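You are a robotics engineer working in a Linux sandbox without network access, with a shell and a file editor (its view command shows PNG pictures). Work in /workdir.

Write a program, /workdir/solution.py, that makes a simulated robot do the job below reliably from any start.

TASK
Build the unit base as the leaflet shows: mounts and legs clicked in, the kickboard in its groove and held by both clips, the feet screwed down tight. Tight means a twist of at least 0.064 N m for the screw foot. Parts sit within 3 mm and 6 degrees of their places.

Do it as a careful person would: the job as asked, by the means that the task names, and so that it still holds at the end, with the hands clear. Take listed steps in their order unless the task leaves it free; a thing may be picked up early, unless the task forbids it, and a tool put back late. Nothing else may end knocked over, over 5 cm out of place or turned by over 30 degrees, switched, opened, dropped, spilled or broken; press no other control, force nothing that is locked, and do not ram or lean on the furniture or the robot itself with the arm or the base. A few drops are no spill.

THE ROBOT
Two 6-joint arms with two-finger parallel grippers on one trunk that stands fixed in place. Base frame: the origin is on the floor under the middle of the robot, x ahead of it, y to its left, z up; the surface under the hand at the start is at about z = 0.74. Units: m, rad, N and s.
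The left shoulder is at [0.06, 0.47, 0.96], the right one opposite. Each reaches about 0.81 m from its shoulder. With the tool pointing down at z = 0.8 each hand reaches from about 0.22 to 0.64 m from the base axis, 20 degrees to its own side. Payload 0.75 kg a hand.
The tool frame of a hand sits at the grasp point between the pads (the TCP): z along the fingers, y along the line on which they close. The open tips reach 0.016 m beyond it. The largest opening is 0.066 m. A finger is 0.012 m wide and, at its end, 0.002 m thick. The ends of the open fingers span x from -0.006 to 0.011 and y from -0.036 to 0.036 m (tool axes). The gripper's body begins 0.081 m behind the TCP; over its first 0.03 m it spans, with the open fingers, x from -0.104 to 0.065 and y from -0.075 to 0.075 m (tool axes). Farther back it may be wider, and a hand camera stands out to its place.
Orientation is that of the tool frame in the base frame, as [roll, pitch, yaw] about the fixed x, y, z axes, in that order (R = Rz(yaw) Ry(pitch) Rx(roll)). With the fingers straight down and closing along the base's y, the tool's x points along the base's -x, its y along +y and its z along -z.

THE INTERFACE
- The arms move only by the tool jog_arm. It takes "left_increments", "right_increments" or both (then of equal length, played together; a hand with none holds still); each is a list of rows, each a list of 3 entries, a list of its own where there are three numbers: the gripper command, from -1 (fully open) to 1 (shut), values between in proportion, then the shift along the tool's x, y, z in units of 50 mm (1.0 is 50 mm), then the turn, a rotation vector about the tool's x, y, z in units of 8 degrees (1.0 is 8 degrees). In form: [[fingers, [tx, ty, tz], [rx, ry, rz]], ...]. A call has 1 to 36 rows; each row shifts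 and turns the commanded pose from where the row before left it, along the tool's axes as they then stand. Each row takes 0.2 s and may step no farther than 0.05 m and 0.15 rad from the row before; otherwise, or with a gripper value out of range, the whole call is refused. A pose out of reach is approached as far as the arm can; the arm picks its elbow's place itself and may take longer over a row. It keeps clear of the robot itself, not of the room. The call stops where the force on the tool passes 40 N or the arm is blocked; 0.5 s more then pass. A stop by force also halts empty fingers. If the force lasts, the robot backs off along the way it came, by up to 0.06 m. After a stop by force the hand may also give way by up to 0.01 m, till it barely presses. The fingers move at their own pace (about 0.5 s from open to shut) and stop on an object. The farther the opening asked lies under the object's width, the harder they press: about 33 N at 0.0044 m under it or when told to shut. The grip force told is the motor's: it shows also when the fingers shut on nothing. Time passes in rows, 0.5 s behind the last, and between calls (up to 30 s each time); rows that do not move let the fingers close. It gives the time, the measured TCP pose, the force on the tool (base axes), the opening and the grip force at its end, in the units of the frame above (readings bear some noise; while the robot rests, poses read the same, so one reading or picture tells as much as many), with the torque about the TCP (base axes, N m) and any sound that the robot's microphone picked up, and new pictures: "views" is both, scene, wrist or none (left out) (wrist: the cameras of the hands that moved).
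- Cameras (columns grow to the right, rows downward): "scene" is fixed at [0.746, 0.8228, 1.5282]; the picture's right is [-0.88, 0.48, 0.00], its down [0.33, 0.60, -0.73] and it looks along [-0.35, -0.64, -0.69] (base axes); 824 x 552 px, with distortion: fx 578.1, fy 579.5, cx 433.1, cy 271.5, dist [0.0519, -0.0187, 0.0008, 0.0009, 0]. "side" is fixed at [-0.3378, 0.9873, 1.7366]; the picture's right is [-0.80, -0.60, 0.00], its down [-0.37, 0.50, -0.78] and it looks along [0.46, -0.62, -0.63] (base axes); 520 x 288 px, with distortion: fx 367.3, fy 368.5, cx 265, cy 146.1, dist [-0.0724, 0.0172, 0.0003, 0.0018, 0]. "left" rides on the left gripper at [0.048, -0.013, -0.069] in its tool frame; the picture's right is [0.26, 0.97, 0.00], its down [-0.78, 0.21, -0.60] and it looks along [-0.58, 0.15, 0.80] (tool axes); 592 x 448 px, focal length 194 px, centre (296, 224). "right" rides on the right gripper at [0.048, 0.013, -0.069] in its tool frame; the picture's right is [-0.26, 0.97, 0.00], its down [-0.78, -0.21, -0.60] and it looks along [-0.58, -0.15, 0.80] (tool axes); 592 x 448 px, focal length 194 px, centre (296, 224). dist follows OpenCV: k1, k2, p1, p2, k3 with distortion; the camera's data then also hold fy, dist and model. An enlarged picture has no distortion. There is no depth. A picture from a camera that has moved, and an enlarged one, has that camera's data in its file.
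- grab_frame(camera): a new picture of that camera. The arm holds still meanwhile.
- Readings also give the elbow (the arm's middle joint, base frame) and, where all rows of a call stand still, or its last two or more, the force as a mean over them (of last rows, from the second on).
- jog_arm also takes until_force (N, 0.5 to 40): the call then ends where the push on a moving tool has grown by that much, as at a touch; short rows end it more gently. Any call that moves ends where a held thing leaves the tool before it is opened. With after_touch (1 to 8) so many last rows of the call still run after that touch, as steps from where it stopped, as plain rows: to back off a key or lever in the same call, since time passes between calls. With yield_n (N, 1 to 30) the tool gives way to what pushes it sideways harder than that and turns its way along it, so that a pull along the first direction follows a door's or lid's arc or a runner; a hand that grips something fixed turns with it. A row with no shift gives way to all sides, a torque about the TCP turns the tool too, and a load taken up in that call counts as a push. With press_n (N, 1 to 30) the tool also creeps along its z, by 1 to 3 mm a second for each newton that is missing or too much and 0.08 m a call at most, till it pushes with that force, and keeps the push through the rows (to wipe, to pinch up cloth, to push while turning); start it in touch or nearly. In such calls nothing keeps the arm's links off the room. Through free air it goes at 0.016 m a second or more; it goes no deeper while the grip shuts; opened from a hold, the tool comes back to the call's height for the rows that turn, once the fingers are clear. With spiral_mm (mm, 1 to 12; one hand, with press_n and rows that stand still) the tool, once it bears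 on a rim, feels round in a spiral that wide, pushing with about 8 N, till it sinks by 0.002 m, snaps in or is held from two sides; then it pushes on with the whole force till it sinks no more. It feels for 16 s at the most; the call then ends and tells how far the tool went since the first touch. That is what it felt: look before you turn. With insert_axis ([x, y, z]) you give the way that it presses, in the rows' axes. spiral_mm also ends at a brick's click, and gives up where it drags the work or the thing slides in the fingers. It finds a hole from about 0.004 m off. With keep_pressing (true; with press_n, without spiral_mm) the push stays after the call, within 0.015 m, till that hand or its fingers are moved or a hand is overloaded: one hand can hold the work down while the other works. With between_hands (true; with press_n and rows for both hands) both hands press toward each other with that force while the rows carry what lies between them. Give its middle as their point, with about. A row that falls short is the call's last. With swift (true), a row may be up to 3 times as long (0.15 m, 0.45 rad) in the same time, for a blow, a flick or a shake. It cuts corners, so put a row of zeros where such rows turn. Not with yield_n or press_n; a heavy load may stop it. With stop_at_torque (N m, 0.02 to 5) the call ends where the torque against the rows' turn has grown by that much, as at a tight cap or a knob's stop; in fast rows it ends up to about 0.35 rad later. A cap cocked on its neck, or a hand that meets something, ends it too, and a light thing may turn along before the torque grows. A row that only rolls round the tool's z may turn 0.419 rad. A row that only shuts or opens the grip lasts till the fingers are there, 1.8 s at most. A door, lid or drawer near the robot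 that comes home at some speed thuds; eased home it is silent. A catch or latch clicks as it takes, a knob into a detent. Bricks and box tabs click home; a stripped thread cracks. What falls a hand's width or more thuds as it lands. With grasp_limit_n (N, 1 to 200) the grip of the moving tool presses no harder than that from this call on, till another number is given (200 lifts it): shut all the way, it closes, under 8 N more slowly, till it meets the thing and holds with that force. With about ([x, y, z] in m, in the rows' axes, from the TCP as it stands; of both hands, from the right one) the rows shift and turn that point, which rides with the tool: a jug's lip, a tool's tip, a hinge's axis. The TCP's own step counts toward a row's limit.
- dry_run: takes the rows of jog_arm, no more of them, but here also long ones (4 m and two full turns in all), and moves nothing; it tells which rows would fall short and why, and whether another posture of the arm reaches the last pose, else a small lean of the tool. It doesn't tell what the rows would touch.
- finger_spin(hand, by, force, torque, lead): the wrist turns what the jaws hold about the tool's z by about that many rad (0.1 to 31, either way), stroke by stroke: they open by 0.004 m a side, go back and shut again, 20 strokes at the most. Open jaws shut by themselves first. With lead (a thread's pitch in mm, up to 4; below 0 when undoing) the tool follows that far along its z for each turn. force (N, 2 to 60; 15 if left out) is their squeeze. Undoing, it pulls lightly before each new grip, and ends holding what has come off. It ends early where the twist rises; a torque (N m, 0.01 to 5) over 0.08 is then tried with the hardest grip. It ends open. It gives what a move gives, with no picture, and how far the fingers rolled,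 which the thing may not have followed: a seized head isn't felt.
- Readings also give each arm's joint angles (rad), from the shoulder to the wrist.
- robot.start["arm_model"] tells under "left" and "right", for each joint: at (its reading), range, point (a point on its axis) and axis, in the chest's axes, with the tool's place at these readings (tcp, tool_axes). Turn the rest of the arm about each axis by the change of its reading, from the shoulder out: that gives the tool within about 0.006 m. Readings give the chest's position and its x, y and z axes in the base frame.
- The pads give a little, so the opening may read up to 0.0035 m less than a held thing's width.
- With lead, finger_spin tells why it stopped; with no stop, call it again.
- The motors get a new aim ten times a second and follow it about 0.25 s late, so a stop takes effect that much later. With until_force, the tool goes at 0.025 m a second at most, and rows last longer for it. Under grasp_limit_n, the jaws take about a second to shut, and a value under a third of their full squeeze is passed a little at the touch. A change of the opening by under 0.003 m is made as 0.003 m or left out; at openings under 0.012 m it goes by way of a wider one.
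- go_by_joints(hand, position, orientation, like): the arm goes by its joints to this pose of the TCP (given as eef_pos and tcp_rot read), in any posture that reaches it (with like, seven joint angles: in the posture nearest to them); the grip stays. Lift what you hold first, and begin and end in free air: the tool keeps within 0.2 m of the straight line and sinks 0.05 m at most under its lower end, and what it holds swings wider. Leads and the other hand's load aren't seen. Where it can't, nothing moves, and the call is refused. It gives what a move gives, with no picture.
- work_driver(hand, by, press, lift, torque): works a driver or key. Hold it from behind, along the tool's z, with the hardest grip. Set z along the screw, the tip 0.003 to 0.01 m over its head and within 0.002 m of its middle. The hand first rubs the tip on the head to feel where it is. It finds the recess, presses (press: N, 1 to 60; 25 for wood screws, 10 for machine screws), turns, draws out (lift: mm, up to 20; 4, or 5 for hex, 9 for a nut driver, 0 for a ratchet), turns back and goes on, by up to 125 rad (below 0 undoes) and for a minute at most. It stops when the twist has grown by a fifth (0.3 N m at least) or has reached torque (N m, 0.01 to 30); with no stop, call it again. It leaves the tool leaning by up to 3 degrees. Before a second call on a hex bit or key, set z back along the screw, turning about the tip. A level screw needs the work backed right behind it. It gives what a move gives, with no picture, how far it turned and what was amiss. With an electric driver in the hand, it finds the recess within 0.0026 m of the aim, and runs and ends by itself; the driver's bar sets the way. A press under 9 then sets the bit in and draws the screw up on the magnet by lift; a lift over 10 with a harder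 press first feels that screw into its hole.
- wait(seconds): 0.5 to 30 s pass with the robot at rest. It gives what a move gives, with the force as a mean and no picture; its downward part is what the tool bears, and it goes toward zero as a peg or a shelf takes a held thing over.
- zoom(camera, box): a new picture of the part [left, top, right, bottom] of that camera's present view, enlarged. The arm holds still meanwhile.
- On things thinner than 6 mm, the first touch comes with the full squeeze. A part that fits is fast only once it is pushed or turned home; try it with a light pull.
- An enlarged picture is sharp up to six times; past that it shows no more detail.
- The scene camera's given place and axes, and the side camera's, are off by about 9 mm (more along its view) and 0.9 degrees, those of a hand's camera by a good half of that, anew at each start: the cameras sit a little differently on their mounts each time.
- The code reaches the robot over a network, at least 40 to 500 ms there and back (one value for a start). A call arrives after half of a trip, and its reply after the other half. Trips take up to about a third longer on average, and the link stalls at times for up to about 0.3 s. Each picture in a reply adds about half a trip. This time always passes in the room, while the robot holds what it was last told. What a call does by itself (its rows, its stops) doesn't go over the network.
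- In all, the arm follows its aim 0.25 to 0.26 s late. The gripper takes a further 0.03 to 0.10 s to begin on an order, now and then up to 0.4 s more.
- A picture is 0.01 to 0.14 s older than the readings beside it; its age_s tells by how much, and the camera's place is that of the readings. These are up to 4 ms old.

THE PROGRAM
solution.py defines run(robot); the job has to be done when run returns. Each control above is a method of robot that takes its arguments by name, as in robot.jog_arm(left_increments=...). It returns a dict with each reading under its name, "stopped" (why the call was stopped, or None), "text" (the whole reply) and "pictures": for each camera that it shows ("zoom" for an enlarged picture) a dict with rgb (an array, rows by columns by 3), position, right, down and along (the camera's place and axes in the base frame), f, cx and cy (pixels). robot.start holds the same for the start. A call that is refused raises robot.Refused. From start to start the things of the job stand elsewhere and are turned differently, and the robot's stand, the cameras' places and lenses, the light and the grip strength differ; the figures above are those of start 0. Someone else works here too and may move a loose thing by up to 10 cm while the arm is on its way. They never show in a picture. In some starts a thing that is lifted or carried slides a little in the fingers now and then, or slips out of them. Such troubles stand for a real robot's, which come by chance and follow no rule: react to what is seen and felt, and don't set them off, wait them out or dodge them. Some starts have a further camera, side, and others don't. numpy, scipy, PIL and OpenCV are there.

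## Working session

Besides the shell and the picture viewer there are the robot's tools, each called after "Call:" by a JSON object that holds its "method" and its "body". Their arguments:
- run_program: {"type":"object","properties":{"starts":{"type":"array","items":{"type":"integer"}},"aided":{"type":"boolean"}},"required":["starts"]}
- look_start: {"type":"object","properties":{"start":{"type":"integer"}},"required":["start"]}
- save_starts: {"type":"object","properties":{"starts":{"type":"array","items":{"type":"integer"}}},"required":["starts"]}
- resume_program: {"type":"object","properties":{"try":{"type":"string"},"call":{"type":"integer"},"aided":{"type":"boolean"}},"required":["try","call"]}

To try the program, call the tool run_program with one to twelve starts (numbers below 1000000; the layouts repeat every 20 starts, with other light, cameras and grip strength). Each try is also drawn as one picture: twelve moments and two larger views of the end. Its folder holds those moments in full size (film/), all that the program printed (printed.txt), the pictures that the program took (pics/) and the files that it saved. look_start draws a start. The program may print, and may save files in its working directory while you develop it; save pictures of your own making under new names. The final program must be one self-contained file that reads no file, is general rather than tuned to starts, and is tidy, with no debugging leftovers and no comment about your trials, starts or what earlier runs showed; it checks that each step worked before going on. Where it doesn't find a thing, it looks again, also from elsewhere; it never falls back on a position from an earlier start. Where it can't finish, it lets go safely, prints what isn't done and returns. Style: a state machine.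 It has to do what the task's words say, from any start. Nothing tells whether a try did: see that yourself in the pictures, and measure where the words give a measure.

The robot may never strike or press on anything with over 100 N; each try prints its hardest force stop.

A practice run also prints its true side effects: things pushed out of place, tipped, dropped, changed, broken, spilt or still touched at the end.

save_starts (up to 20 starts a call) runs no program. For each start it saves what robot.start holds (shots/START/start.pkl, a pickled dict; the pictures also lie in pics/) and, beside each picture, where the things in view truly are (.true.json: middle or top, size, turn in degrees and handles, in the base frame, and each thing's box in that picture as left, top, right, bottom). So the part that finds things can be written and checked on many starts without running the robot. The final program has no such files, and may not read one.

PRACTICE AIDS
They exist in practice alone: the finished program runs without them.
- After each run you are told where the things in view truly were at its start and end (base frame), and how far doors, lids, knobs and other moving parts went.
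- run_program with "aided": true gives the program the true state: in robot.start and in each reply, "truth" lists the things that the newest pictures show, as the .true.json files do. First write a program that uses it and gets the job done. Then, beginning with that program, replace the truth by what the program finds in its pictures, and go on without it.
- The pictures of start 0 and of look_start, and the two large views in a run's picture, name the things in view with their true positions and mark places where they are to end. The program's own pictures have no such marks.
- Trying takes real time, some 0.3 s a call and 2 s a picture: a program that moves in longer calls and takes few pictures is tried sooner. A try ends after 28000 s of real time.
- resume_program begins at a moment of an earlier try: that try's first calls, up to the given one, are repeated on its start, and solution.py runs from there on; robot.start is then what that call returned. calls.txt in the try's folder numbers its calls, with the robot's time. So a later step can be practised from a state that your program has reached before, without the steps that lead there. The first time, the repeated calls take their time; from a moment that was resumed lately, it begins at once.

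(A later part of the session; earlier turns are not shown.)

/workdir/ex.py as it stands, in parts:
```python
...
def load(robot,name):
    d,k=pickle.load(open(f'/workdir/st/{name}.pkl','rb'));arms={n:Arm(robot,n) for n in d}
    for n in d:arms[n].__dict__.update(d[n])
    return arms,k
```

```bash
cd /workdir; ls -la; wc -l *.py
```

```text
total 5476
drwxr-xr-x  9 agent agent    4096 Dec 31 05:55 .
drwxr-xr-x 22 root  root     4096 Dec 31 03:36 ..
drwxr-xr-x  2 agent agent    4096 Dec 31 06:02 __pycache__
-rw-r--r--  1 agent agent    5734 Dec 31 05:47 ex.py
-rw-r--r--  1 agent agent    3921 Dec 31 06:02 ex2.py
-rw-r--r--  1 agent agent 5479085 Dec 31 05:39 fits.pkl
-rw-r--r--  1 agent agent    1129 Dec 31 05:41 he.pkl
-rw-r--r--  1 agent agent    1904 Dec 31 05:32 kin.py
-rw-r--r--  1 agent agent    1481 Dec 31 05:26 lib0.py
-rw-r--r--  1 agent agent     612 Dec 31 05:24 mont.py
drwxr-xr-x  2 agent agent    4096 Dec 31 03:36 pics
-rw-r--r--  1 agent agent     535 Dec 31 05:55 plot.py
drwxr-xr-x 14 agent agent    4096 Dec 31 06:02 runs
drwxr-xr-x 42 agent agent    4096 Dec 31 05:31 shots
-rw-r--r--  1 agent agent    5206 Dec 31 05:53 sil.py
-rw-r--r--  1 agent agent    1045 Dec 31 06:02 solution.py
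drwxr-xr-x  2 agent agent    4096 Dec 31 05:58 st
drwxr-xr-x  3 agent agent    4096 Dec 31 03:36 start0
-rw-r--r--  1 agent agent    1402 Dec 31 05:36 t1.py
-rw-r--r--  1 agent agent    1734 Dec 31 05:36 t2.py
-rw-r--r--  1 agent agent    1347 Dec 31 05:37 t3.py
-rw-r--r--  1 agent agent    1491 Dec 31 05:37 t4.py
-rw-r--r--  1 agent agent    1730 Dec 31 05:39 t5.py
-rw-r--r--  1 agent agent    2487 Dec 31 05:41 t6.py
-rw-r--r--  1 agent agent    2955 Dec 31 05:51 t7.py
-rw-r--r--  1 agent agent     784 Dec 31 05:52 t8.py
-rw-r--r--  1 agent agent     957 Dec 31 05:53 t9.py
drwxr-xr-x  2 agent agent    4096 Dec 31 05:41 v
-rw-r--r--  1 agent agent    3869 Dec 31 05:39 vis.py
   92 ex.py
   69 ex2.py
   33 kin.py
   30 lib0.py
   12 mont.py
    6 plot.py
   77 sil.py
   19 solution.py
   23 t1.py
   27 t2.py
   24 t3.py
   31 t4.py
   32 t5.py
   43 t6.py
   39 t7.py
   11 t8.py
   11 t9.py
   64 vis.py
  643 total
```

```bash
cd /workdir; cat kin.py vis.py ex.py
```

```text
import numpy as np
from scipy.spatial.transform import Rotation as Rot
def rx(a):c,s=np.cos(a),np.sin(a);return np.array([[1,0,0],[0,c,-s],[0,s,c]])
def ry(a):c,s=np.cos(a),np.sin(a);return np.array([[c,0,s],[0,1,0],[-s,0,c]])
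def rz(a):c,s=np.cos(a),np.sin(a);return np.array([[c,-s,0],[s,c,0],[0,0,1]])
UP=np.hypot(.3,.05955);BEND=np.arctan2(.05955,.3);FORE=.3;HAND=.1997
TOOL=np.array([[0,0,1.],[0,1,0],[-1,0,0]])
SG={'left':np.array([-1,1,1,-1,1,-1.]),'right':np.ones(6)}
SH={'left':np.array([.06,.47,.96]),'right':np.array([.06,-.47,.96])}
def q6(r,side): return np.delete(np.array(r[side+'_joint angles']),2)*SG[side]
def fk(q,side,jac=False):
    p=SH[side];R=rz(q[0]);P=[p,p];A=[np.array([0,0,1.]),R[:,1]]
    p=p+R@ry(q[1]+BEND)@[0,0,UP];P.append(p);A.append(R[:,1])
    R=R@ry(q[1]+q[2]-np.pi/2);p=p+R[:,0]*FORE;P+=[p,p,p];A.append(R[:,0])
    R=R@rx(q[3]);A.append(R[:,1]);R=R@ry(q[4]);A.append(R[:,0]);R=R@rx(q[5])
    p=p+R[:,0]*HAND;R=R@TOOL
    if jac: return p,R,np.vstack([np.cross(A,p-np.array(P)).T,np.array(A).T])
    return p,R
def ik(p,R,side):
    w=p-R[:,2]*HAND-SH[side];q0=np.arctan2(w[1],w[0]);r=np.hypot(w[0],w[1]);d=np.linalg.norm(w)
    if d>UP+FORE-1e-4: return None
    a=np.arctan2(r,w[2])-np.arccos((UP**2+d*d-FORE**2)/(2*UP*d))
    pitch=np.arctan2(UP*np.cos(a)-w[2],r-UP*np.sin(a))
    M=(rz(q0)@ry(pitch)).T@R@TOOL.T
    q1=a-BEND
    return np.array([q0,q1,pitch+np.pi/2-q1,np.arctan2(M[1,0],-M[2,0]),np.arccos(np.clip(M[0,0],-1,1)),np.arctan2(M[0,1],M[0,2])])
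if __name__=='__main__':
    import pickle;np.set_printoptions(precision=4,suppress=True)
    for s in range(0,20,3):
        st=pickle.load(open(f'shots/{s}/start.pkl','rb'))
        for h in SG:
            q=q6(st,h);p,R=fk(q,h);R1=Rot.from_euler('xyz',st[h+'_tcp_rot']).as_matrix()
            print((p-st[h+'_eef_pos'])*1000,Rot.from_matrix(R@R1.T).as_rotvec(),ik(np.array(st[h+'_eef_pos']),R1,h)-q)
import numpy as np, cv2
from scipy.spatial.transform import Rotation as Rot
from kin import *
def T_(R=np.eye(3),p=(0,0,0)):
    T=np.eye(4);T[:3,:3]=R;T[:3,3]=p;return T
def inv(T): return T_(T[:3,:3].T,-T[:3,:3].T@T[:3,3])
def ap(T,P): return np.asarray(P)@T[:3,:3].T+T[:3,3]
def exp6(x): return T_(Rot.from_rotvec(x[3:6]).as_matrix(),x[:3])
def log6(T): return np.r_[T[:3,3],Rot.from_matrix(T[:3,:3]).as_rotvec()]
def unit(v): v=np.asarray(v,float);return v/np.maximum(np.linalg.norm(v,axis=-1,keepdims=True),1e-12)
def campose(p): return T_(Rot.from_matrix(np.c_[p['right'],p['down'],p['along']]).as_matrix(),p['position'])
class View:
    def __init__(s,p):
        s.rgb=p['rgb'].astype(np.float32);s.f=p['f'];s.c=np.array([p['cx'],p['cy']])-.5;s.h,s.w=s.rgb.shape[:2]
    def project(s,P): return s.c+s.f*P[...,:2]/np.maximum(P[...,2:],1e-3)
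    def ray(s,u): u=(np.asarray(u,float)-s.c)/s.f;return np.concatenate([u,np.ones_like(u[...,:1])],-1)
    def inside(s,u,m=2): return (u[...,0]>m)&(u[...,0]<s.w-1-m)&(u[...,1]>m)&(u[...,1]<s.h-1-m)
def sample(img,u):
    u=u.astype(np.float32);return cv2.remap(img,u[...,0],u[...,1],cv2.INTER_LINEAR,borderMode=cv2.BORDER_REPLICATE)
def seg(a,b,step):
    a,b=np.array(a,float),np.array(b,float);n=max(2,int(np.linalg.norm(b-a)/step))
    return a+(b-a)*((np.arange(n)+.5)/n)[:,None],np.tile(unit(b-a),(n,1))
def circ(c,r,n,sense=1):
    t=np.arange(n)*2*np.pi/n
    return np.array(c)+r*np.c_[np.cos(t),np.sin(t),0*t],sense*np.c_[-np.sin(t),np.cos(t),0*t]
def cat(parts): return [np.concatenate(x) for x in zip(*parts)]
def board_model(g=(.1,.09,-.068,.0075,-.1033,-.1208),step=.004):
    hx,hy1,hy0,r,g1,g0=g;parts=[]
    for y0,y1 in((g1,.14),(-.14,g0)):
        c=[(-.15,y0,0),(.15,y0,0),(.15,y1,0),(-.15,y1,0)]
        parts+=[seg(c[i],c[(i+1)%4],step) for i in range(4)]
    parts+=[circ((x,y,0),r,16,-1) for x in(-hx,hx) for y in(hy0,hy1)]
    ids=np.concatenate([np.full(len(p[0]),i) for i,p in enumerate(parts)])
    return *cat(parts),ids
def search(v,img,u,n,reach,ok=None):
    s=np.arange(-reach-2,reach+2.01,.5);q=u[:,None]+s[None,:,None]*n[:,None]
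    prof=sample(img,q)
    g=cv2.GaussianBlur(prof[:,:-2]-prof[:,2:],(7,1),1.2)
    if ok is not None: g=g*ok(sample(v.rgb,q))[:,1:-1]
    s=s[1:-1];sc=g*np.exp(-.5*(s/(reach+1))**2)
    pk=np.zeros_like(g,bool);pk[:,1:-1]=(g[:,1:-1]>=g[:,:-2])&(g[:,1:-1]>g[:,2:])
    k=np.clip(np.where(pk,sc,-1).argmax(1),1,len(s)-2);i=np.arange(len(u))
    a,b,c=g[i,k-1],g[i,k],g[i,k+1]
    d=s[k]+.25*(a-c)/np.minimum(a-2*b+c,-1e-6)
    return d,np.where(pk[i,k],b,0),sample(v.rgb,(u+(d[:,None]-2.5)*n)[None])[0],sample(v.rgb,(u+(d[:,None]+2.5)*n)[None])[0]
def fit_board(v,T,reaches=(24,16,10,6,4,3,2,2),model=None,ret=False):
    P,D,ids=model or board_model();img=v.rgb[:,:,2].copy();bias=0.
    for reach in reaches:
        Q=ap(T,P);u=v.project(Q);t=unit(v.project(ap(T,P+1e-4*D))-u);n=np.c_[-t[:,1],t[:,0]]
        m=(Q[:,2]>.02)&v.inside(u)
        if m.sum()<20:return T,0
        d,g,ci,co=search(v,img,u[m],n[m],reach)
        white=np.percentile(ci[:,2],85)
        good=(g>.04*white)&(ci[:,2]>.65*white)&(co[:,2]<.8*ci[:,2])&((co[:,0]>.25*white)|(ids[m]>=8))
        tgt=(u[m]+d[:,None]*n[m])[good];nn=n[m][good];PP=P[m][good]
        if good.sum()<20:return T,0
        for it in range(4):
            r0=((tgt-v.project(ap(T,PP)))*nn).sum(1)
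            J=np.stack([((v.project(ap(T@exp6(e),PP))-v.project(ap(T,PP)))*nn).sum(1)/1e-5 for e in np.eye(6)*1e-5]+[np.ones(len(PP))],1)
            r=r0-bias;w=1/(1+(r/(reach/5))**2)**(1 if it<2 else 2)
            H=J.T@(J*w[:,None])+np.diag([1e4]*3+[1e3]*3+[3 if reach<4 else 1e5])
            x=np.linalg.solve(H,J.T@(w*r));T=T@exp6(x);bias+=x[6]
    if ret: return T,(abs(r)<.6).sum(),dict(P=PP,tgt=tgt,n=nn,r=r,ids=ids[m][good],bias=bias,H=H,idx=np.flatnonzero(m)[good])
    return T,(abs(r)<.6).sum()
import pickle,os,json
from vis import *
np.set_printoptions(precision=2,suppress=True,linewidth=170)
FR=np.array([6,11,7,1,1,4])*1e-3
def nominal_eye(side):
    s=-1 if side=='left' else 1
    al=unit([-.577,-s*.1527,.8023]);ri=unit([-s*.256,.9667,0]);return T_(Rot.from_matrix(np.c_[ri,np.cross(al,ri),al]).as_matrix(),[.0475,s*.0126,-.0689])
def FK(q,side): p,R=fk(q,side);return T_(R,p)
def down(yaw=0.,lean=0.,roll=0.): return rz(yaw)@ry(-lean)@np.diag([-1.,1,-1])@rz(roll)
class Arm:
    def __init__(s,robot,side):
        s.robot=robot;s.side=side;s.r=robot.start;s.grip=-1;s.off=np.zeros(6);s.eye=nominal_eye(side)
        s.cmd=s.raw();s.dirs=np.zeros(6);s.sag=np.zeros(6)
    def g(s,k): return s.r[s.side+'_'+k]
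    def raw(s): return T_(Rot.from_euler('xyz',s.g('tcp_rot')).as_matrix(),s.g('eef_pos'))
    def q(s):
        q=q6(s.r,s.side);p,R,J=fk(q,s.side,True);M=s.raw()
        e=np.r_[M[:3,3]-p,Rot.from_matrix(M[:3,:3]@R.T).as_rotvec()];W=np.diag([1,1,1,.3,.3,.3])
        J=W@J;return q+np.linalg.solve(J.T@J+.01*np.eye(6),J.T@W@e)
    def pose(s): return FK(s.q()+s.off,s.side)
    def head(s,p): return np.arctan2(p[1]-SH[s.side][1],p[0]-SH[s.side][0])
    def rows(s,T,step=.03,turn=.14):
        p0,R0=s.cmd[:3,3],s.cmd[:3,:3];d=T[:3,3]-p0;rv=Rot.from_matrix(R0.T@T[:3,:3]).as_rotvec()
        n=int(max(1,np.ceil(np.linalg.norm(d)/step),np.ceil(np.linalg.norm(rv)/turn)))
        return [[s.grip,list((R0@Rot.from_rotvec(rv*k/n).as_matrix()).T@d/n/.05),list(rv/n/np.radians(8))] for k in range(n)]
    def jog(s,rows,**k):
        s.r=s.robot.jog_arm(**{s.side+'_increments':rows},**k);return s.r
    def still(s,n=1,**k): return s.jog([[s.grip,[0,0,0],[0,0,0]]]*n,**k)
    def send(s,T,step=.03,**k):
        rows=s.rows(T,step)
        for i in range(0,len(rows),36): s.jog(rows[i:i+36],**k)
        s.cmd=T
    def sync(s,T=None):
        T=s.raw() if T is None else T
        s.r=s.robot.go_by_joints(hand=s.side,position=list(T[:3,3]),orientation=list(Rot.from_matrix(T[:3,:3]).as_euler('xyz')));s.cmd=T;s.sag=s.qc()-s.q()
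    def qc(s): return ik(s.cmd[:3,3],s.cmd[:3,:3],s.side)
    def go(s,T,tol=None,step=.03,tries=6,verbose=False,**k):
        qd=ik(T[:3,3],T[:3,:3],s.side)-s.off
        for i in range(tries):
            q=s.q();e=qd-q;act=abs(e)>np.array([.5,.5,.7,2,1.5,2])*1e-3
            qc=s.qc();new=np.where(act,qd+s.sag+FR*np.sign(e),qc)
            s.send(FK(new,s.side),step,**k);q2=s.q();mv=q2-q
            lag=new-q2
            s.sag=np.where(act,lag-FR*np.sign(e),np.clip(s.sag,lag-FR,lag+FR))
            E=log6(inv(T)@s.pose())
            if verbose:print('   it',i,'E',E[:3]*1e3,E[3:]*57.3,'eq',(qd-q2)*1e3,'lag',lag*1e3)
            if tol is None or s.r['stopped'] or (np.linalg.norm(E[:3])<tol and np.linalg.norm(E[3:])<tol*12):break
        return E
    def pic(s,P=None,half=None):
        if P is None:p=s.robot.grab_frame(camera=s.side)['pictures'][s.side]
        else:
            Q=ap(inv(s.pose()@s.eye),P);u=np.array([296,224])+194.5*Q[:2]/Q[2];w=float(np.clip(194.5*half/Q[2],50,290));h=w*448/592
            u=np.clip(u,[w,h],[592-w,448-h]);p=s.robot.zoom(camera=s.side,box=[u[0]-w,u[1]-h,u[0]+w,u[1]+h])['pictures']['zoom']
        p=dict(p);p['C']=s.pose()@s.eye;p['T']=s.pose();p['w']=s.g('width');p['side']=s.side;return p
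    def show(s,t=''):
        T=s.pose();print(t,s.side,'p',T[:3,3]*1e3,'z',T[:3,2].round(3),'lag',(s.cmd[:3,3]-s.raw()[:3,3])*1e3,'F',s.g('ft_force'),'w',s.g('width'),s.g('finger_force'),s.r['stopped'])
    def extra(s):
        return [l for l in s.r['text'].split('\n') if not l.startswith(('left_','right_','chest','time_s','left joints','right joints'))]
def solve_calib(arms,obs,B):
    names=list(arms);x=np.zeros(27)
    from scipy.optimize import least_squares
    def f(x):
        o=[]
        for side,q,T in obs:
            k=12*names.index(side)
            E=log6(inv(FK(q+x[k:k+6],side)@nominal_eye(side)@exp6(x[k+6:k+12]))@B@exp6([x[24],x[25],0,0,0,x[26]])@inv(T))
            o.append(E/([.0004]*3+[.0015]*3))
        return np.r_[np.ravel(o),x[:24]/([.015,.015,.015,.05,.05,.05]+[.006]*3+[.005]*3+[.015,.015,.015,.05,.05,.05]+[.006]*3+[.005]*3)]
    r=least_squares(f,x,loss='soft_l1');x=r.x
    for i,n in enumerate(names):arms[n].off=x[12*i:12*i+6];arms[n].eye=nominal_eye(n)@exp6(x[12*i+6:12*i+12])
    return B@exp6([x[24],x[25],0,0,0,x[26]]),r.fun[:6*len(obs)].std()
def calibrate(robot,arms,B):
    obs=[];rng=np.random.default_rng(1)
    for side,sg in(('left',1),('right',-1)):
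        a=arms[side];o=arms['right' if sg>0 else 'left'];o.go(T_(down(),[0.33,-sg*0.47,1.0]));n=0
        while n<10:
            p=B[:3,3]+[rng.uniform(-.17,.08),rng.uniform(-.13,.13),rng.uniform(.12,.25)]
            R=down(a.head(p),rng.uniform(-.4,.6),rng.uniform(-1.3,1.3));q=ik(p,R,side)
            if q is None or q[2]<.55 or not .4<q[4]<2.1:continue
            if unit(B[:3,3]-p-R@[.048,0,-.069])@R@[-.3,0,.95]<.88:continue
            a.go(T_(R,p));a.still();pc=a.pic();v=View(pc);n+=1
            T,c=max((fit_board(v,exp6([0,0,0,dx,dy,0])@inv(pc['C'])@B) for dx,dy in[(0,0),(.06,0),(-.06,0),(0,.06),(0,-.06)]),key=lambda o:o[1])
            if c>120:obs.append((side,a.q(),T))
            if n in(3,10):B,sd=solve_calib(arms,obs,B)
    print('calib',len(obs),sd,B[:3,3]*1e3,[a.off*57.3 for a in arms.values()])
    arms['right'].go(T_(down(),[0.33,-0.47,1.0]))
    return B
def save(arms,name,**k): pickle.dump(({n:{f:getattr(a,f) for f in('off','eye','cmd','sag','grip')} for n,a in arms.items()},k),open(f'/workdir/st/{name}.pkl','wb'))
def load(robot,name):
    d,k=pickle.load(open(f'/workdir/st/{name}.pkl','rb'));arms={n:Arm(robot,n) for n in d}
    for n in d:arms[n].__dict__.update(d[n])
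    return arms,k
```

```bash
cd /workdir; cat sil.py ex2.py solution.py
```

```text
from ex import *
def lathe(*rings):
    t=np.arange(64)*np.pi/32
    return np.concatenate([np.c_[r*np.cos(t),r*np.sin(t),np.full(64,z)] for r,z in rings])/1000
def box(xs,ys,zs): return np.array([(x,y,z) for x in xs for y in ys for z in zs])/1000
SHAPE={'mount':[lathe((7,0),(7,10)),lathe((28,10),(28,14),(27,15)),lathe((20.5,15),(20.5,35))],
 'leg':[lathe((15,0),(16,1),(16,20)),lathe((18,20),(18,52)),lathe((16,52),(16,84),(15,85))],
 'foot':[lathe((9,0),(10.3,2),(10.3,20)),lathe((24.8,20),(24.8,36))],
 'clip':[lathe((20.5,0),(20.5,16)),box((-3,3),(-33,-19),(0,16)),box((-8.7,8.7),(-35,-32),(0,16))],
 'kick':[box((-150,150),(-8,8),(0,88))]}
FINGER=np.array([(-2,0,15.5),(8,0,15.5),(-2,2.5,15.5),(8,2.5,15.5),(-22,0,-55),(28.5,0,-55),(-22,36,-55),(28.5,36,-55)])/1000
def fill(mask,u,val=1):
    cv2.fillConvexPoly(mask,cv2.convexHull(np.round(np.clip(u,-8000,8000)*16).astype(np.int32)),val,shift=4);return mask
def finger_mask(v,eye,w,grow=.0012):
    m=np.zeros((v.h,v.w),np.uint8)
    for sg in(1,-1):fill(m,v.project(ap(inv(eye),(FINGER+[0,w/2,0])*[1,sg,1])))
    k=int(v.f*grow/.085)*2+3
    return cv2.dilate(m,np.ones((k,k),np.uint8))
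def mkview(p,eye,C=None):
    v=View(p);v.C=p['C'] if C is None else C;v.hid=finger_mask(v,eye,p['w']);v.white=np.array([1.,.93,.8]);return v
def member(v,kind):
    c=cv2.GaussianBlur(v.rgb,(0,0),.8)/v.white+8;lev=np.percentile(c[...,0][v.hid==0],75);warm=np.log(c[...,0]/c[...,2])
    sg=lambda x:1/(1+np.exp(-np.clip(x,-30,30)))
    if kind in('mount','leg'):return sg((.6-c[...,0]/lev)/.06)*sg((.25-warm)/.05)
    if kind=='foot':return sg((c[...,0]/lev-.3)/.04)*sg((.15-warm)/.05)
    if kind=='clip':return sg((np.log(c[...,0]/c[...,1])-.35)/.04)
    if kind=='kick':return sg((np.log(c[...,1]/c[...,0])-.05)/.02)
def outline(v,T,pieces,spacing=5):
    X=inv(v.C)@T;cover=np.zeros((v.h,v.w),np.uint8);Ps=[];Ns=[]
    for V in pieces:
        Q=ap(X,V)
        if Q[:,2].min()<.01:continue
        u=v.project(Q);fill(cover,u);h=cv2.convexHull(u.astype(np.float32),returnPoints=False)[:,0];h=np.r_[h,h[0]]
        d=np.diff(u[h],axis=0);L=np.r_[0,np.cumsum(np.linalg.norm(d,axis=1))]
        s=np.arange(0,L[-1],spacing);k=np.clip(np.searchsorted(L,s,'right')-1,0,len(d)-1);t=(s-L[k])/np.maximum(L[k+1]-L[k],1e-9)
        za,zb=Q[h[k],2],Q[h[k+1],2];t=t*za/(t*za+(1-t)*zb)
        Ps.append(V[h[k]]+(V[h[k+1]]-V[h[k]])*t[:,None]);n=unit(d[k][:,::-1]*[1,-1]);Ns.append(n*np.sign(((u[h[k]]-u.mean(0))*n).sum(1))[:,None])
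    if not Ps:return np.zeros((0,3)),np.zeros((0,2)),np.zeros((0,2))
    P,n=np.concatenate(Ps),np.concatenate(Ns);u=v.project(ap(X,P))
    keep=v.inside(u,4)&(sample(cover,(u+2.5*n)[None])[0]==0)&(sample(v.hid,u[None])[0]==0)
    return P[keep],u[keep],n[keep]
def edges(v,kind,u,n,reach):
    s=np.arange(-reach-4,reach+4.01,.5 if reach<12 else 1);q=u[:,None]+s[None,:,None]*n[:,None];st=s[1]-s[0]
    prof=cv2.GaussianBlur(sample(v.rgb,q),(7,1),.6/st);g=np.zeros(q.shape[:2]);g[:,1:-1]=np.linalg.norm(prof[:,2:]-prof[:,:-2],axis=2)/(2*st)
    m=v.m[kind];gap=2.5*n[:,None];mi,mo=sample(m,q-gap),sample(m,q+gap)
    sc=np.sqrt(g)*mi*(1.15-mo)*(sample(v.hid,q)==0)*np.exp(-.5*(s/(reach+1))**2)
    pk=np.zeros_like(g,bool);pk[:,2:-2]=(g[:,2:-2]>=g[:,1:-3])&(g[:,2:-2]>g[:,3:-1]);sc*=pk
    k=np.clip(sc.argmax(1),1,len(s)-2);i=np.arange(len(u));a,b,c=g[i,k-1],g[i,k],g[i,k+1]
    return s[k]+.5*st*(a-c)/np.minimum(a-2*b+c,-1e-6),sc[i,k]>.25
def fit(views,kind,T0,sigma,reaches=(8,5,3,1.5,1,.7),pivot=(0,0,0),pieces=None,start=None):
    pieces=pieces or SHAPE[kind];O=T_(p=pivot);T=T0 if start is None else start;W=1/np.array(sigma)**2
    for v in views:
        if not hasattr(v,'m'):v.m={}
        if kind not in v.m:v.m[kind]=member(v,kind).astype(np.float32)
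    for reach in reaches:
        data=[];total=0
        for v in views:
            P,u,n=outline(v,T,pieces)
            if len(P)<5:continue
            mm=ap(inv(v.C)@T,P)[:,2]/v.f*1000;d,ok=edges(v,kind,u,n,max(2,reach/np.median(mm)));total+=len(P)
            data.append((v,P[ok],(u+d[:,None]*n)[ok],n[ok],mm[ok]))
        if sum(len(d[1]) for d in data)<10:return T,0,None
        def res(T):return np.concatenate([((t-v.project(ap(inv(v.C)@T,P)))*n).sum(1)*mm for v,P,t,n,mm in data])
        px=np.concatenate([d[4] for d in data])
        for it in range(4):
            r=res(T);J=np.stack([(r-res(T@O@exp6(e)@inv(O)))/1e-5 for e in np.eye(6)*1e-5],1)
            w=1/(1+(r/np.maximum(reach/3,.7*px))**2)**(1 if it<2 else 2)*min(1,40/len(r))/(.15+.3*px)**2
            H=J.T@(J*w[:,None])+np.diag(W);x=np.linalg.solve(H,J.T@(w*r)-W*log6(inv(T0@O)@T@O));T=T@O@exp6(x)@inv(O)
    r=res(T)
    return T,(abs(r)<.35+.7*px).sum()/total,dict(sd=np.sqrt(np.diag(np.linalg.inv(H))),rms=np.median(abs(r)),mean=r.mean())
def draw(v,T,kind,pieces=None):
    im=np.ascontiguousarray(255*(v.rgb[:,:,::-1]/255)**.7).astype(np.uint8)
    cv2.drawContours(im,cv2.findContours(v.hid,0,1)[0],-1,(255,100,0),1)
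    for u in outline(v,T,pieces or SHAPE[kind])[1]:cv2.circle(im,tuple(np.round(u).astype(int)),1,(0,255,0),-1)
    return im
def frame(p,z):
    z=unit(z);x=unit(np.cross([0,1,0],z) if abs(z[1])<.9 else np.cross([1,0,0],z));return T_(np.c_[x,np.cross(z,x),z],p)
from sil import *
HOLES=[(.1,-.068),(-.1,-.068),(.1,.09),(-.1,.09)]
PAD=np.array([.003,0,.006])
def tool_at(P,R): return T_(R,np.array(P)-R@PAD)
def up(T,d): T=T.copy();T[2,3]+=d;return T
def travel(a,T,z=.93):
    A=a.pose();a.go(up(A,max(0,z-A[2,3])));a.go(up(T,max(0,z-T[2,3])));return a.go(T)
def shut(a,g=1,**k):
    a.grip=g;a.still(1,**k)
N=[0]
def dbg(v,T,kind,t=''):
    N[0]+=1;cv2.imwrite(f'd{N[0]:02d}_{t}.jpg',draw(v,T,kind))
def locate(a,kind,T0,sig,half=.05,c=(0,0,.02)):
    p=a.pic(ap(T0,c),half);v=mkview(p,a.eye);T,q,i=fit([v],kind,T0,sig);dbg(v,T,kind,'loc');print('locate',kind,T[:3,3]*1e3,T[:3,2]*57.3,round(q,2));return T
def inhand(a,kind,G,sig=[.003]*3+[.1]*3,half=.045,c=(0,0,.02),pivot=(0,0,.025)):
    p=a.pic(ap(a.pose()@G,c),half);v=mkview(p,a.eye,a.eye);G2,q,i=fit([v],kind,G,sig,pivot=pivot,reaches=(4,3,1.5,1,.7));dbg(v,G2,kind,'hand')
    print('inhand',kind,G2[:3,3]*1e3,G2[:3,2]*57.3,'was',G[:3,3]*1e3,round(q,2),i and i['sd']*([1e3]*3+[57.3]*3));return G2
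def board(a,B):
    p=a.pic();T,n=fit_board(View(p),inv(p['C'])@B,reaches=(10,6,4,3,2,2));B2=p['C']@T;E=log6(inv(B)@B2);print('board',n,E[:3]*1e3,E[3:]*57.3);return B2
def press(a,f,rows=5,**k):
    ax=list(a.cmd[:3,:3].T@[0,0,-1]);a.still(rows,press_n=f,insert_axis=ax,**k);a.show('press %g'%f);print('   ',a.extra())
def align(G,Ttool,P,z):
    # tool pose near Ttool that puts the held part's origin at P with its axis along z
    A=Ttool@G;rv=np.cross(A[:3,2],z);R=Rot.from_rotvec(unit(rv)*np.arctan2(np.linalg.norm(rv),A[:3,2]@z)).as_matrix()
    return T_(R@A[:3,:3],P)@inv(G)
def play(a,cmds,**k):
    rows=[]
    for T in cmds:rows+=a.rows(T);a.cmd=T
    for i in range(0,len(rows),36):a.jog(rows[i:i+36],**k)
def wiggle(a):
    q0=a.qc();lag=[];c=0
    for t in(.04,0,.04,0,.04,0):
        play(a,[FK(q0+x*np.array([1,1,-1,1,1,1]),a.side) for x in np.linspace(c,t,6)[1:]]);c=t;lag.append(a.qc()-a.q())
    lag=np.array(lag);a.fr=np.maximum((lag[::2].mean(0)-lag[1::2].mean(0))/2*[1,1,-1,1,1,1],0);a.sag=lag.mean(0);print('fr',a.fr*1e3,'sag',a.sag*1e3)
def line(a,T,step=.002,**k):
    A=a.pose();q=a.q();rv=Rot.from_matrix(A[:3,:3].T@T[:3,:3]).as_rotvec();d=T[:3,3]-A[:3,3]
    n=int(max(2,np.ceil(np.linalg.norm(d)/step),np.ceil(np.linalg.norm(rv)/(step*6))))
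    Q=[q]+[ik(A[:3,3]+d*t,A[:3,:3]@Rot.from_rotvec(rv*t).as_matrix(),a.side)-a.off for t in np.arange(1,n+1)/n]
    lag=np.clip(a.qc()-q,a.sag-a.fr,a.sag+a.fr);cmds=[];pos=q.copy()
    for i in range(1,n+1):
        s=np.clip((Q[i]-Q[i-1])*n/.002,-1,1);lag=np.where(abs(s)>.3,a.sag+a.fr*s,lag)
        if i==1:cmds.append(FK(q+a.sag+.85*(lag-a.sag),a.side))
        cmds.append(FK(Q[i]+lag,a.side))
    play(a,cmds,**k);a.lastlag=lag
def learn(a,q0):
    q=a.q();lag=a.qc()-q;mv=q-q0
    a.sag=np.where(abs(mv)>.003,a.sag+.6*(lag-a.fr*np.sign(mv)-a.sag),np.clip(a.sag,lag-a.fr,lag+a.fr));a.sag[3:]*=.5
def fine(a,T,tol=.0007,tries=8,point=(0,0,0),step=.004):
    out=[]
    for i in range(tries):
        q0=a.q();line(a,T,step);learn(a,q0);e=ap(a.pose(),point)-ap(T,point);out.append(np.linalg.norm(e)*1e3)
        if np.linalg.norm(e*[1,1,.6])<tol:break
    print('fine',np.array(out))
def push_cmd(a,q,F,K,point):
    p,R,J=fk(q+a.off,a.side,True);tau=J.T@np.r_[F,np.cross(R@point,F)]
    return FK(q+a.sag+tau/K+a.fr*np.tanh(tau/K/.002),a.side),tau
K=np.array([100,300,300,50,100,50.])
def sounds(a): return [l for l in a.extra()]
def push(a,forces,point,rel=None):
    for f in forces:
        C,_=push_cmd(a,a.q(),np.array([0,0,-f]),K,point);play(a,[C,C,C]);print('  push',f,ap(a.pose(),point)*1e3,a.g('ft_force'),a.r['stopped'] or '',a.extra())
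        if a.r['stopped']:a.sync();break
        if a.extra():break
def relax(a): play(a,[FK(a.q()+a.sag,a.side)]*2)
def restore(robot,name):
    arms,k=load(robot,name)
    for n in arms:arms[n].fr=k['fr'][n]
    return arms,k
def store(arms,name,**k): save(arms,name,fr={n:arms[n].fr for n in arms},**k)
import sys; sys.path.insert(0,'/workdir')
from ex2 import *
def run(robot):
    arms,k=restore(robot,'m1');L,R=arms.values();B=k['B'];a=L
    M=B@T_(p=(*HOLES[1],-.0095));Rt=down(a.head(M[:3,3]))
    fine(a,tool_at(ap(M,(0,0,.026)),Rt),.001);shut(a);G=inv(a.pose())@M
    push(a,(15,20,25,30,35),G[:3,3]);relax(a);B=board(a,B)
    T=a.pose();print(T[:3,3])
    T2=T_(p=(.065,0,0))@T;line(a,T2,.004);a.show('drag');B=board(a,T_(p=(.065,0,0))@B)
    T=a.pose();T2=T_(rz(.15)@T[:3,:3],T[:3,3]);line(a,T2,.004);a.show('turn');B=board(a,B)
    line(a,up(a.pose(),.02),.002);a.show('lift');print(a.extra());B=board(a,B)
    line(a,T2,.002);relax(a)
    shut(a,-1);line(a,up(a.pose(),.04),.005)
    for side,arm in arms.items():
      for z,lean in((.79,0),(.87,0),(.79,.6)):
        for r in np.arange(.55,.75,.005):
            T=T_(down(0,lean),SH[side]*[1,1,0]+[r,0,z]);t=robot.dry_run(**{side+'_increments':arm.rows(T,.1,.4)})['text']
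            if 'short' in t:q=ik(T[:3,3]-[.005,0,0],T[:3,:3],side);print(z,lean,r,q,t[-100:]);break
      break
```

View /workdir/start0/pics/000_scene.png

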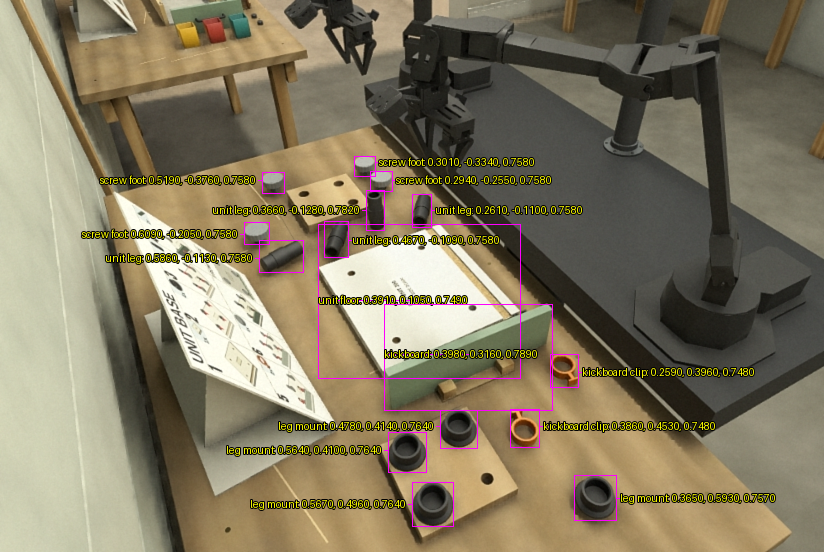

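```bash
cd /workdir; python3 -c "
import json
d=json.load(open('shots/0/pics/000_scene.true.json'))
print(type(d))
for t in (d if isinstance(d,list) else d.get('things',d)): print(t)
" | cut -c1-260; ls shots/0 shots/0/pics runs runs/012*; cat mont.py
```

```text
<class 'dict'>
{'name': 'unit floor', 'centre': [0.391, 0.105, 0.749], 'size': [0.3, 0.28, 0.018], 'yaw': -90.0, 'tilt': 0, 'foot_top_z': [0.74, 0.758], 'box': [318, 224, 520, 378]}
{'name': 'kickboard', 'centre': [0.398, 0.316, 0.789], 'size': [0.3, 0.024, 0.088], 'yaw': 178.0, 'tilt': 0, 'foot_top_z': [0.745, 0.833], 'box': [384, 304, 552, 410]}
{'name': 'kickboard clip', 'centre': [0.386, 0.453, 0.748], 'size': [0.041, 0.056, 0.016], 'yaw': -15.0, 'tilt': 0, 'foot_top_z': [0.74, 0.756], 'box': [510, 409, 539, 447]}
{'name': 'kickboard clip', 'centre': [0.259, 0.396, 0.748], 'size': [0.041, 0.056, 0.016], 'yaw': 172.0, 'tilt': 0, 'foot_top_z': [0.74, 0.756], 'box': [550, 354, 578, 387]}
{'name': 'leg mount', 'centre': [0.365, 0.593, 0.757], 'size': [0.056, 0.056, 0.035], 'yaw': 29.0, 'tilt': 0, 'foot_top_z': [0.74, 0.775], 'box': [574, 475, 616, 520]}
{'name': 'unit leg', 'centre': [0.261, -0.11, 0.758], 'size': [0.036, 0.036, 0.085], 'yaw': -125.0, 'tilt': 90, 'foot_top_z': [0.74, 0.776], 'box': [412, 194, 431, 227]}
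{'name': 'screw foot', 'centre': [0.609, -0.205, 0.758], 'size': [0.05, 0.05, 0.036], 'yaw': 141.0, 'tilt': 0, 'foot_top_z': [0.74, 0.776], 'box': [244, 222, 269, 244]}
{'name': 'leg mount', 'centre': [0.478, 0.414, 0.764], 'size': [0.056, 0.056, 0.035], 'yaw': -92.0, 'tilt': 0, 'foot_top_z': [0.747, 0.782], 'box': [440, 410, 477, 448]}
{'name': 'unit leg', 'centre': [0.366, -0.128, 0.782], 'size': [0.036, 0.036, 0.085], 'yaw': -105.0, 'tilt': 0, 'foot_top_z': [0.74, 0.825], 'box': [366, 190, 384, 230]}
{'name': 'screw foot', 'centre': [0.519, -0.376, 0.758], 'size': [0.05, 0.05, 0.036], 'yaw': 63.0, 'tilt': 0, 'foot_top_z': [0.74, 0.776], 'box': [262, 172, 284, 193]}
{'name': 'leg mount', 'centre': [0.567, 0.496, 0.764], 'size': [0.056, 0.056, 0.035], 'yaw': -92.0, 'tilt': 0, 'foot_top_z': [0.747, 0.782], 'box': [412, 482, 453, 526]}
{'name': 'unit leg', 'centre': [0.467, -0.109, 0.758], 'size': [0.036, 0.036, 0.085], 'yaw': -126.0, 'tilt': 90, 'foot_top_z': [0.74, 0.776], 'box': [324, 221, 348, 257]}
{'name': 'screw foot', 'centre': [0.301, -0.334, 0.758], 'size': [0.05, 0.05, 0.036], 'yaw': -62.0, 'tilt': 0, 'foot_top_z': [0.74, 0.776], 'box': [354, 156, 375, 176]}
{'name': 'leg mount', 'centre': [0.564, 0.41, 0.764], 'size': [0.056, 0.056, 0.035], 'yaw': -92.0, 'tilt': 0, 'foot_top_z': [0.747, 0.782], 'box': [388, 432, 426, 472]}
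{'name': 'unit leg', 'centre': [0.586, -0.113, 0.758], 'size': [0.036, 0.036, 0.085], 'yaw': 15.0, 'tilt': 90, 'foot_top_z': [0.74, 0.776], 'box': [259, 240, 303, 272]}
{'name': 'screw foot', 'centre': [0.294, -0.255, 0.758], 'size': [0.05, 0.05, 0.036], 'yaw': -175.0, 'tilt': 0, 'foot_top_z': [0.74, 0.776], 'box': [370, 171, 392, 191]}
runs:
002_start0
003_start0
005_start0
005_start6
005_start8
006_start0
007_start0
008_start0
009_start0
010_start0
011_start0
012_start0

runs/012_start0:
calls.txt
film
film.png
pics
printed.txt
solution.py

shots/0:
pics
start.pkl

shots/0/pics:
000_left.json
000_left.png
000_left.true.json
000_right.json
000_right.png
000_right.true.json
000_scene.json
000_scene.png
000_scene.true.json
000_side.json
000_side.png
000_side.true.json
import sys,cv2,numpy as np
def mont(ims,cols,out,scale=1.0):
    ims=[cv2.imread(i) if isinstance(i,str) else i for i in ims]
    ims=[cv2.resize(i,None,fx=scale,fy=scale,interpolation=cv2.INTER_AREA if scale<1 else cv2.INTER_CUBIC) for i in ims]
    h=max(i.shape[0] for i in ims);w=max(i.shape[1] for i in ims)
    rows=(len(ims)+cols-1)//cols
    M=np.zeros((rows*h,cols*w,3),np.uint8)
    for k,i in enumerate(ims):
        M[k//cols*h:k//cols*h+i.shape[0],k%cols*w:k%cols*w+i.shape[1]]=i
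    cv2.imwrite(out,M)
if __name__=='__main__':
    mont(sys.argv[4:],int(sys.argv[2]),sys.argv[1],float(sys.argv[3]))
```

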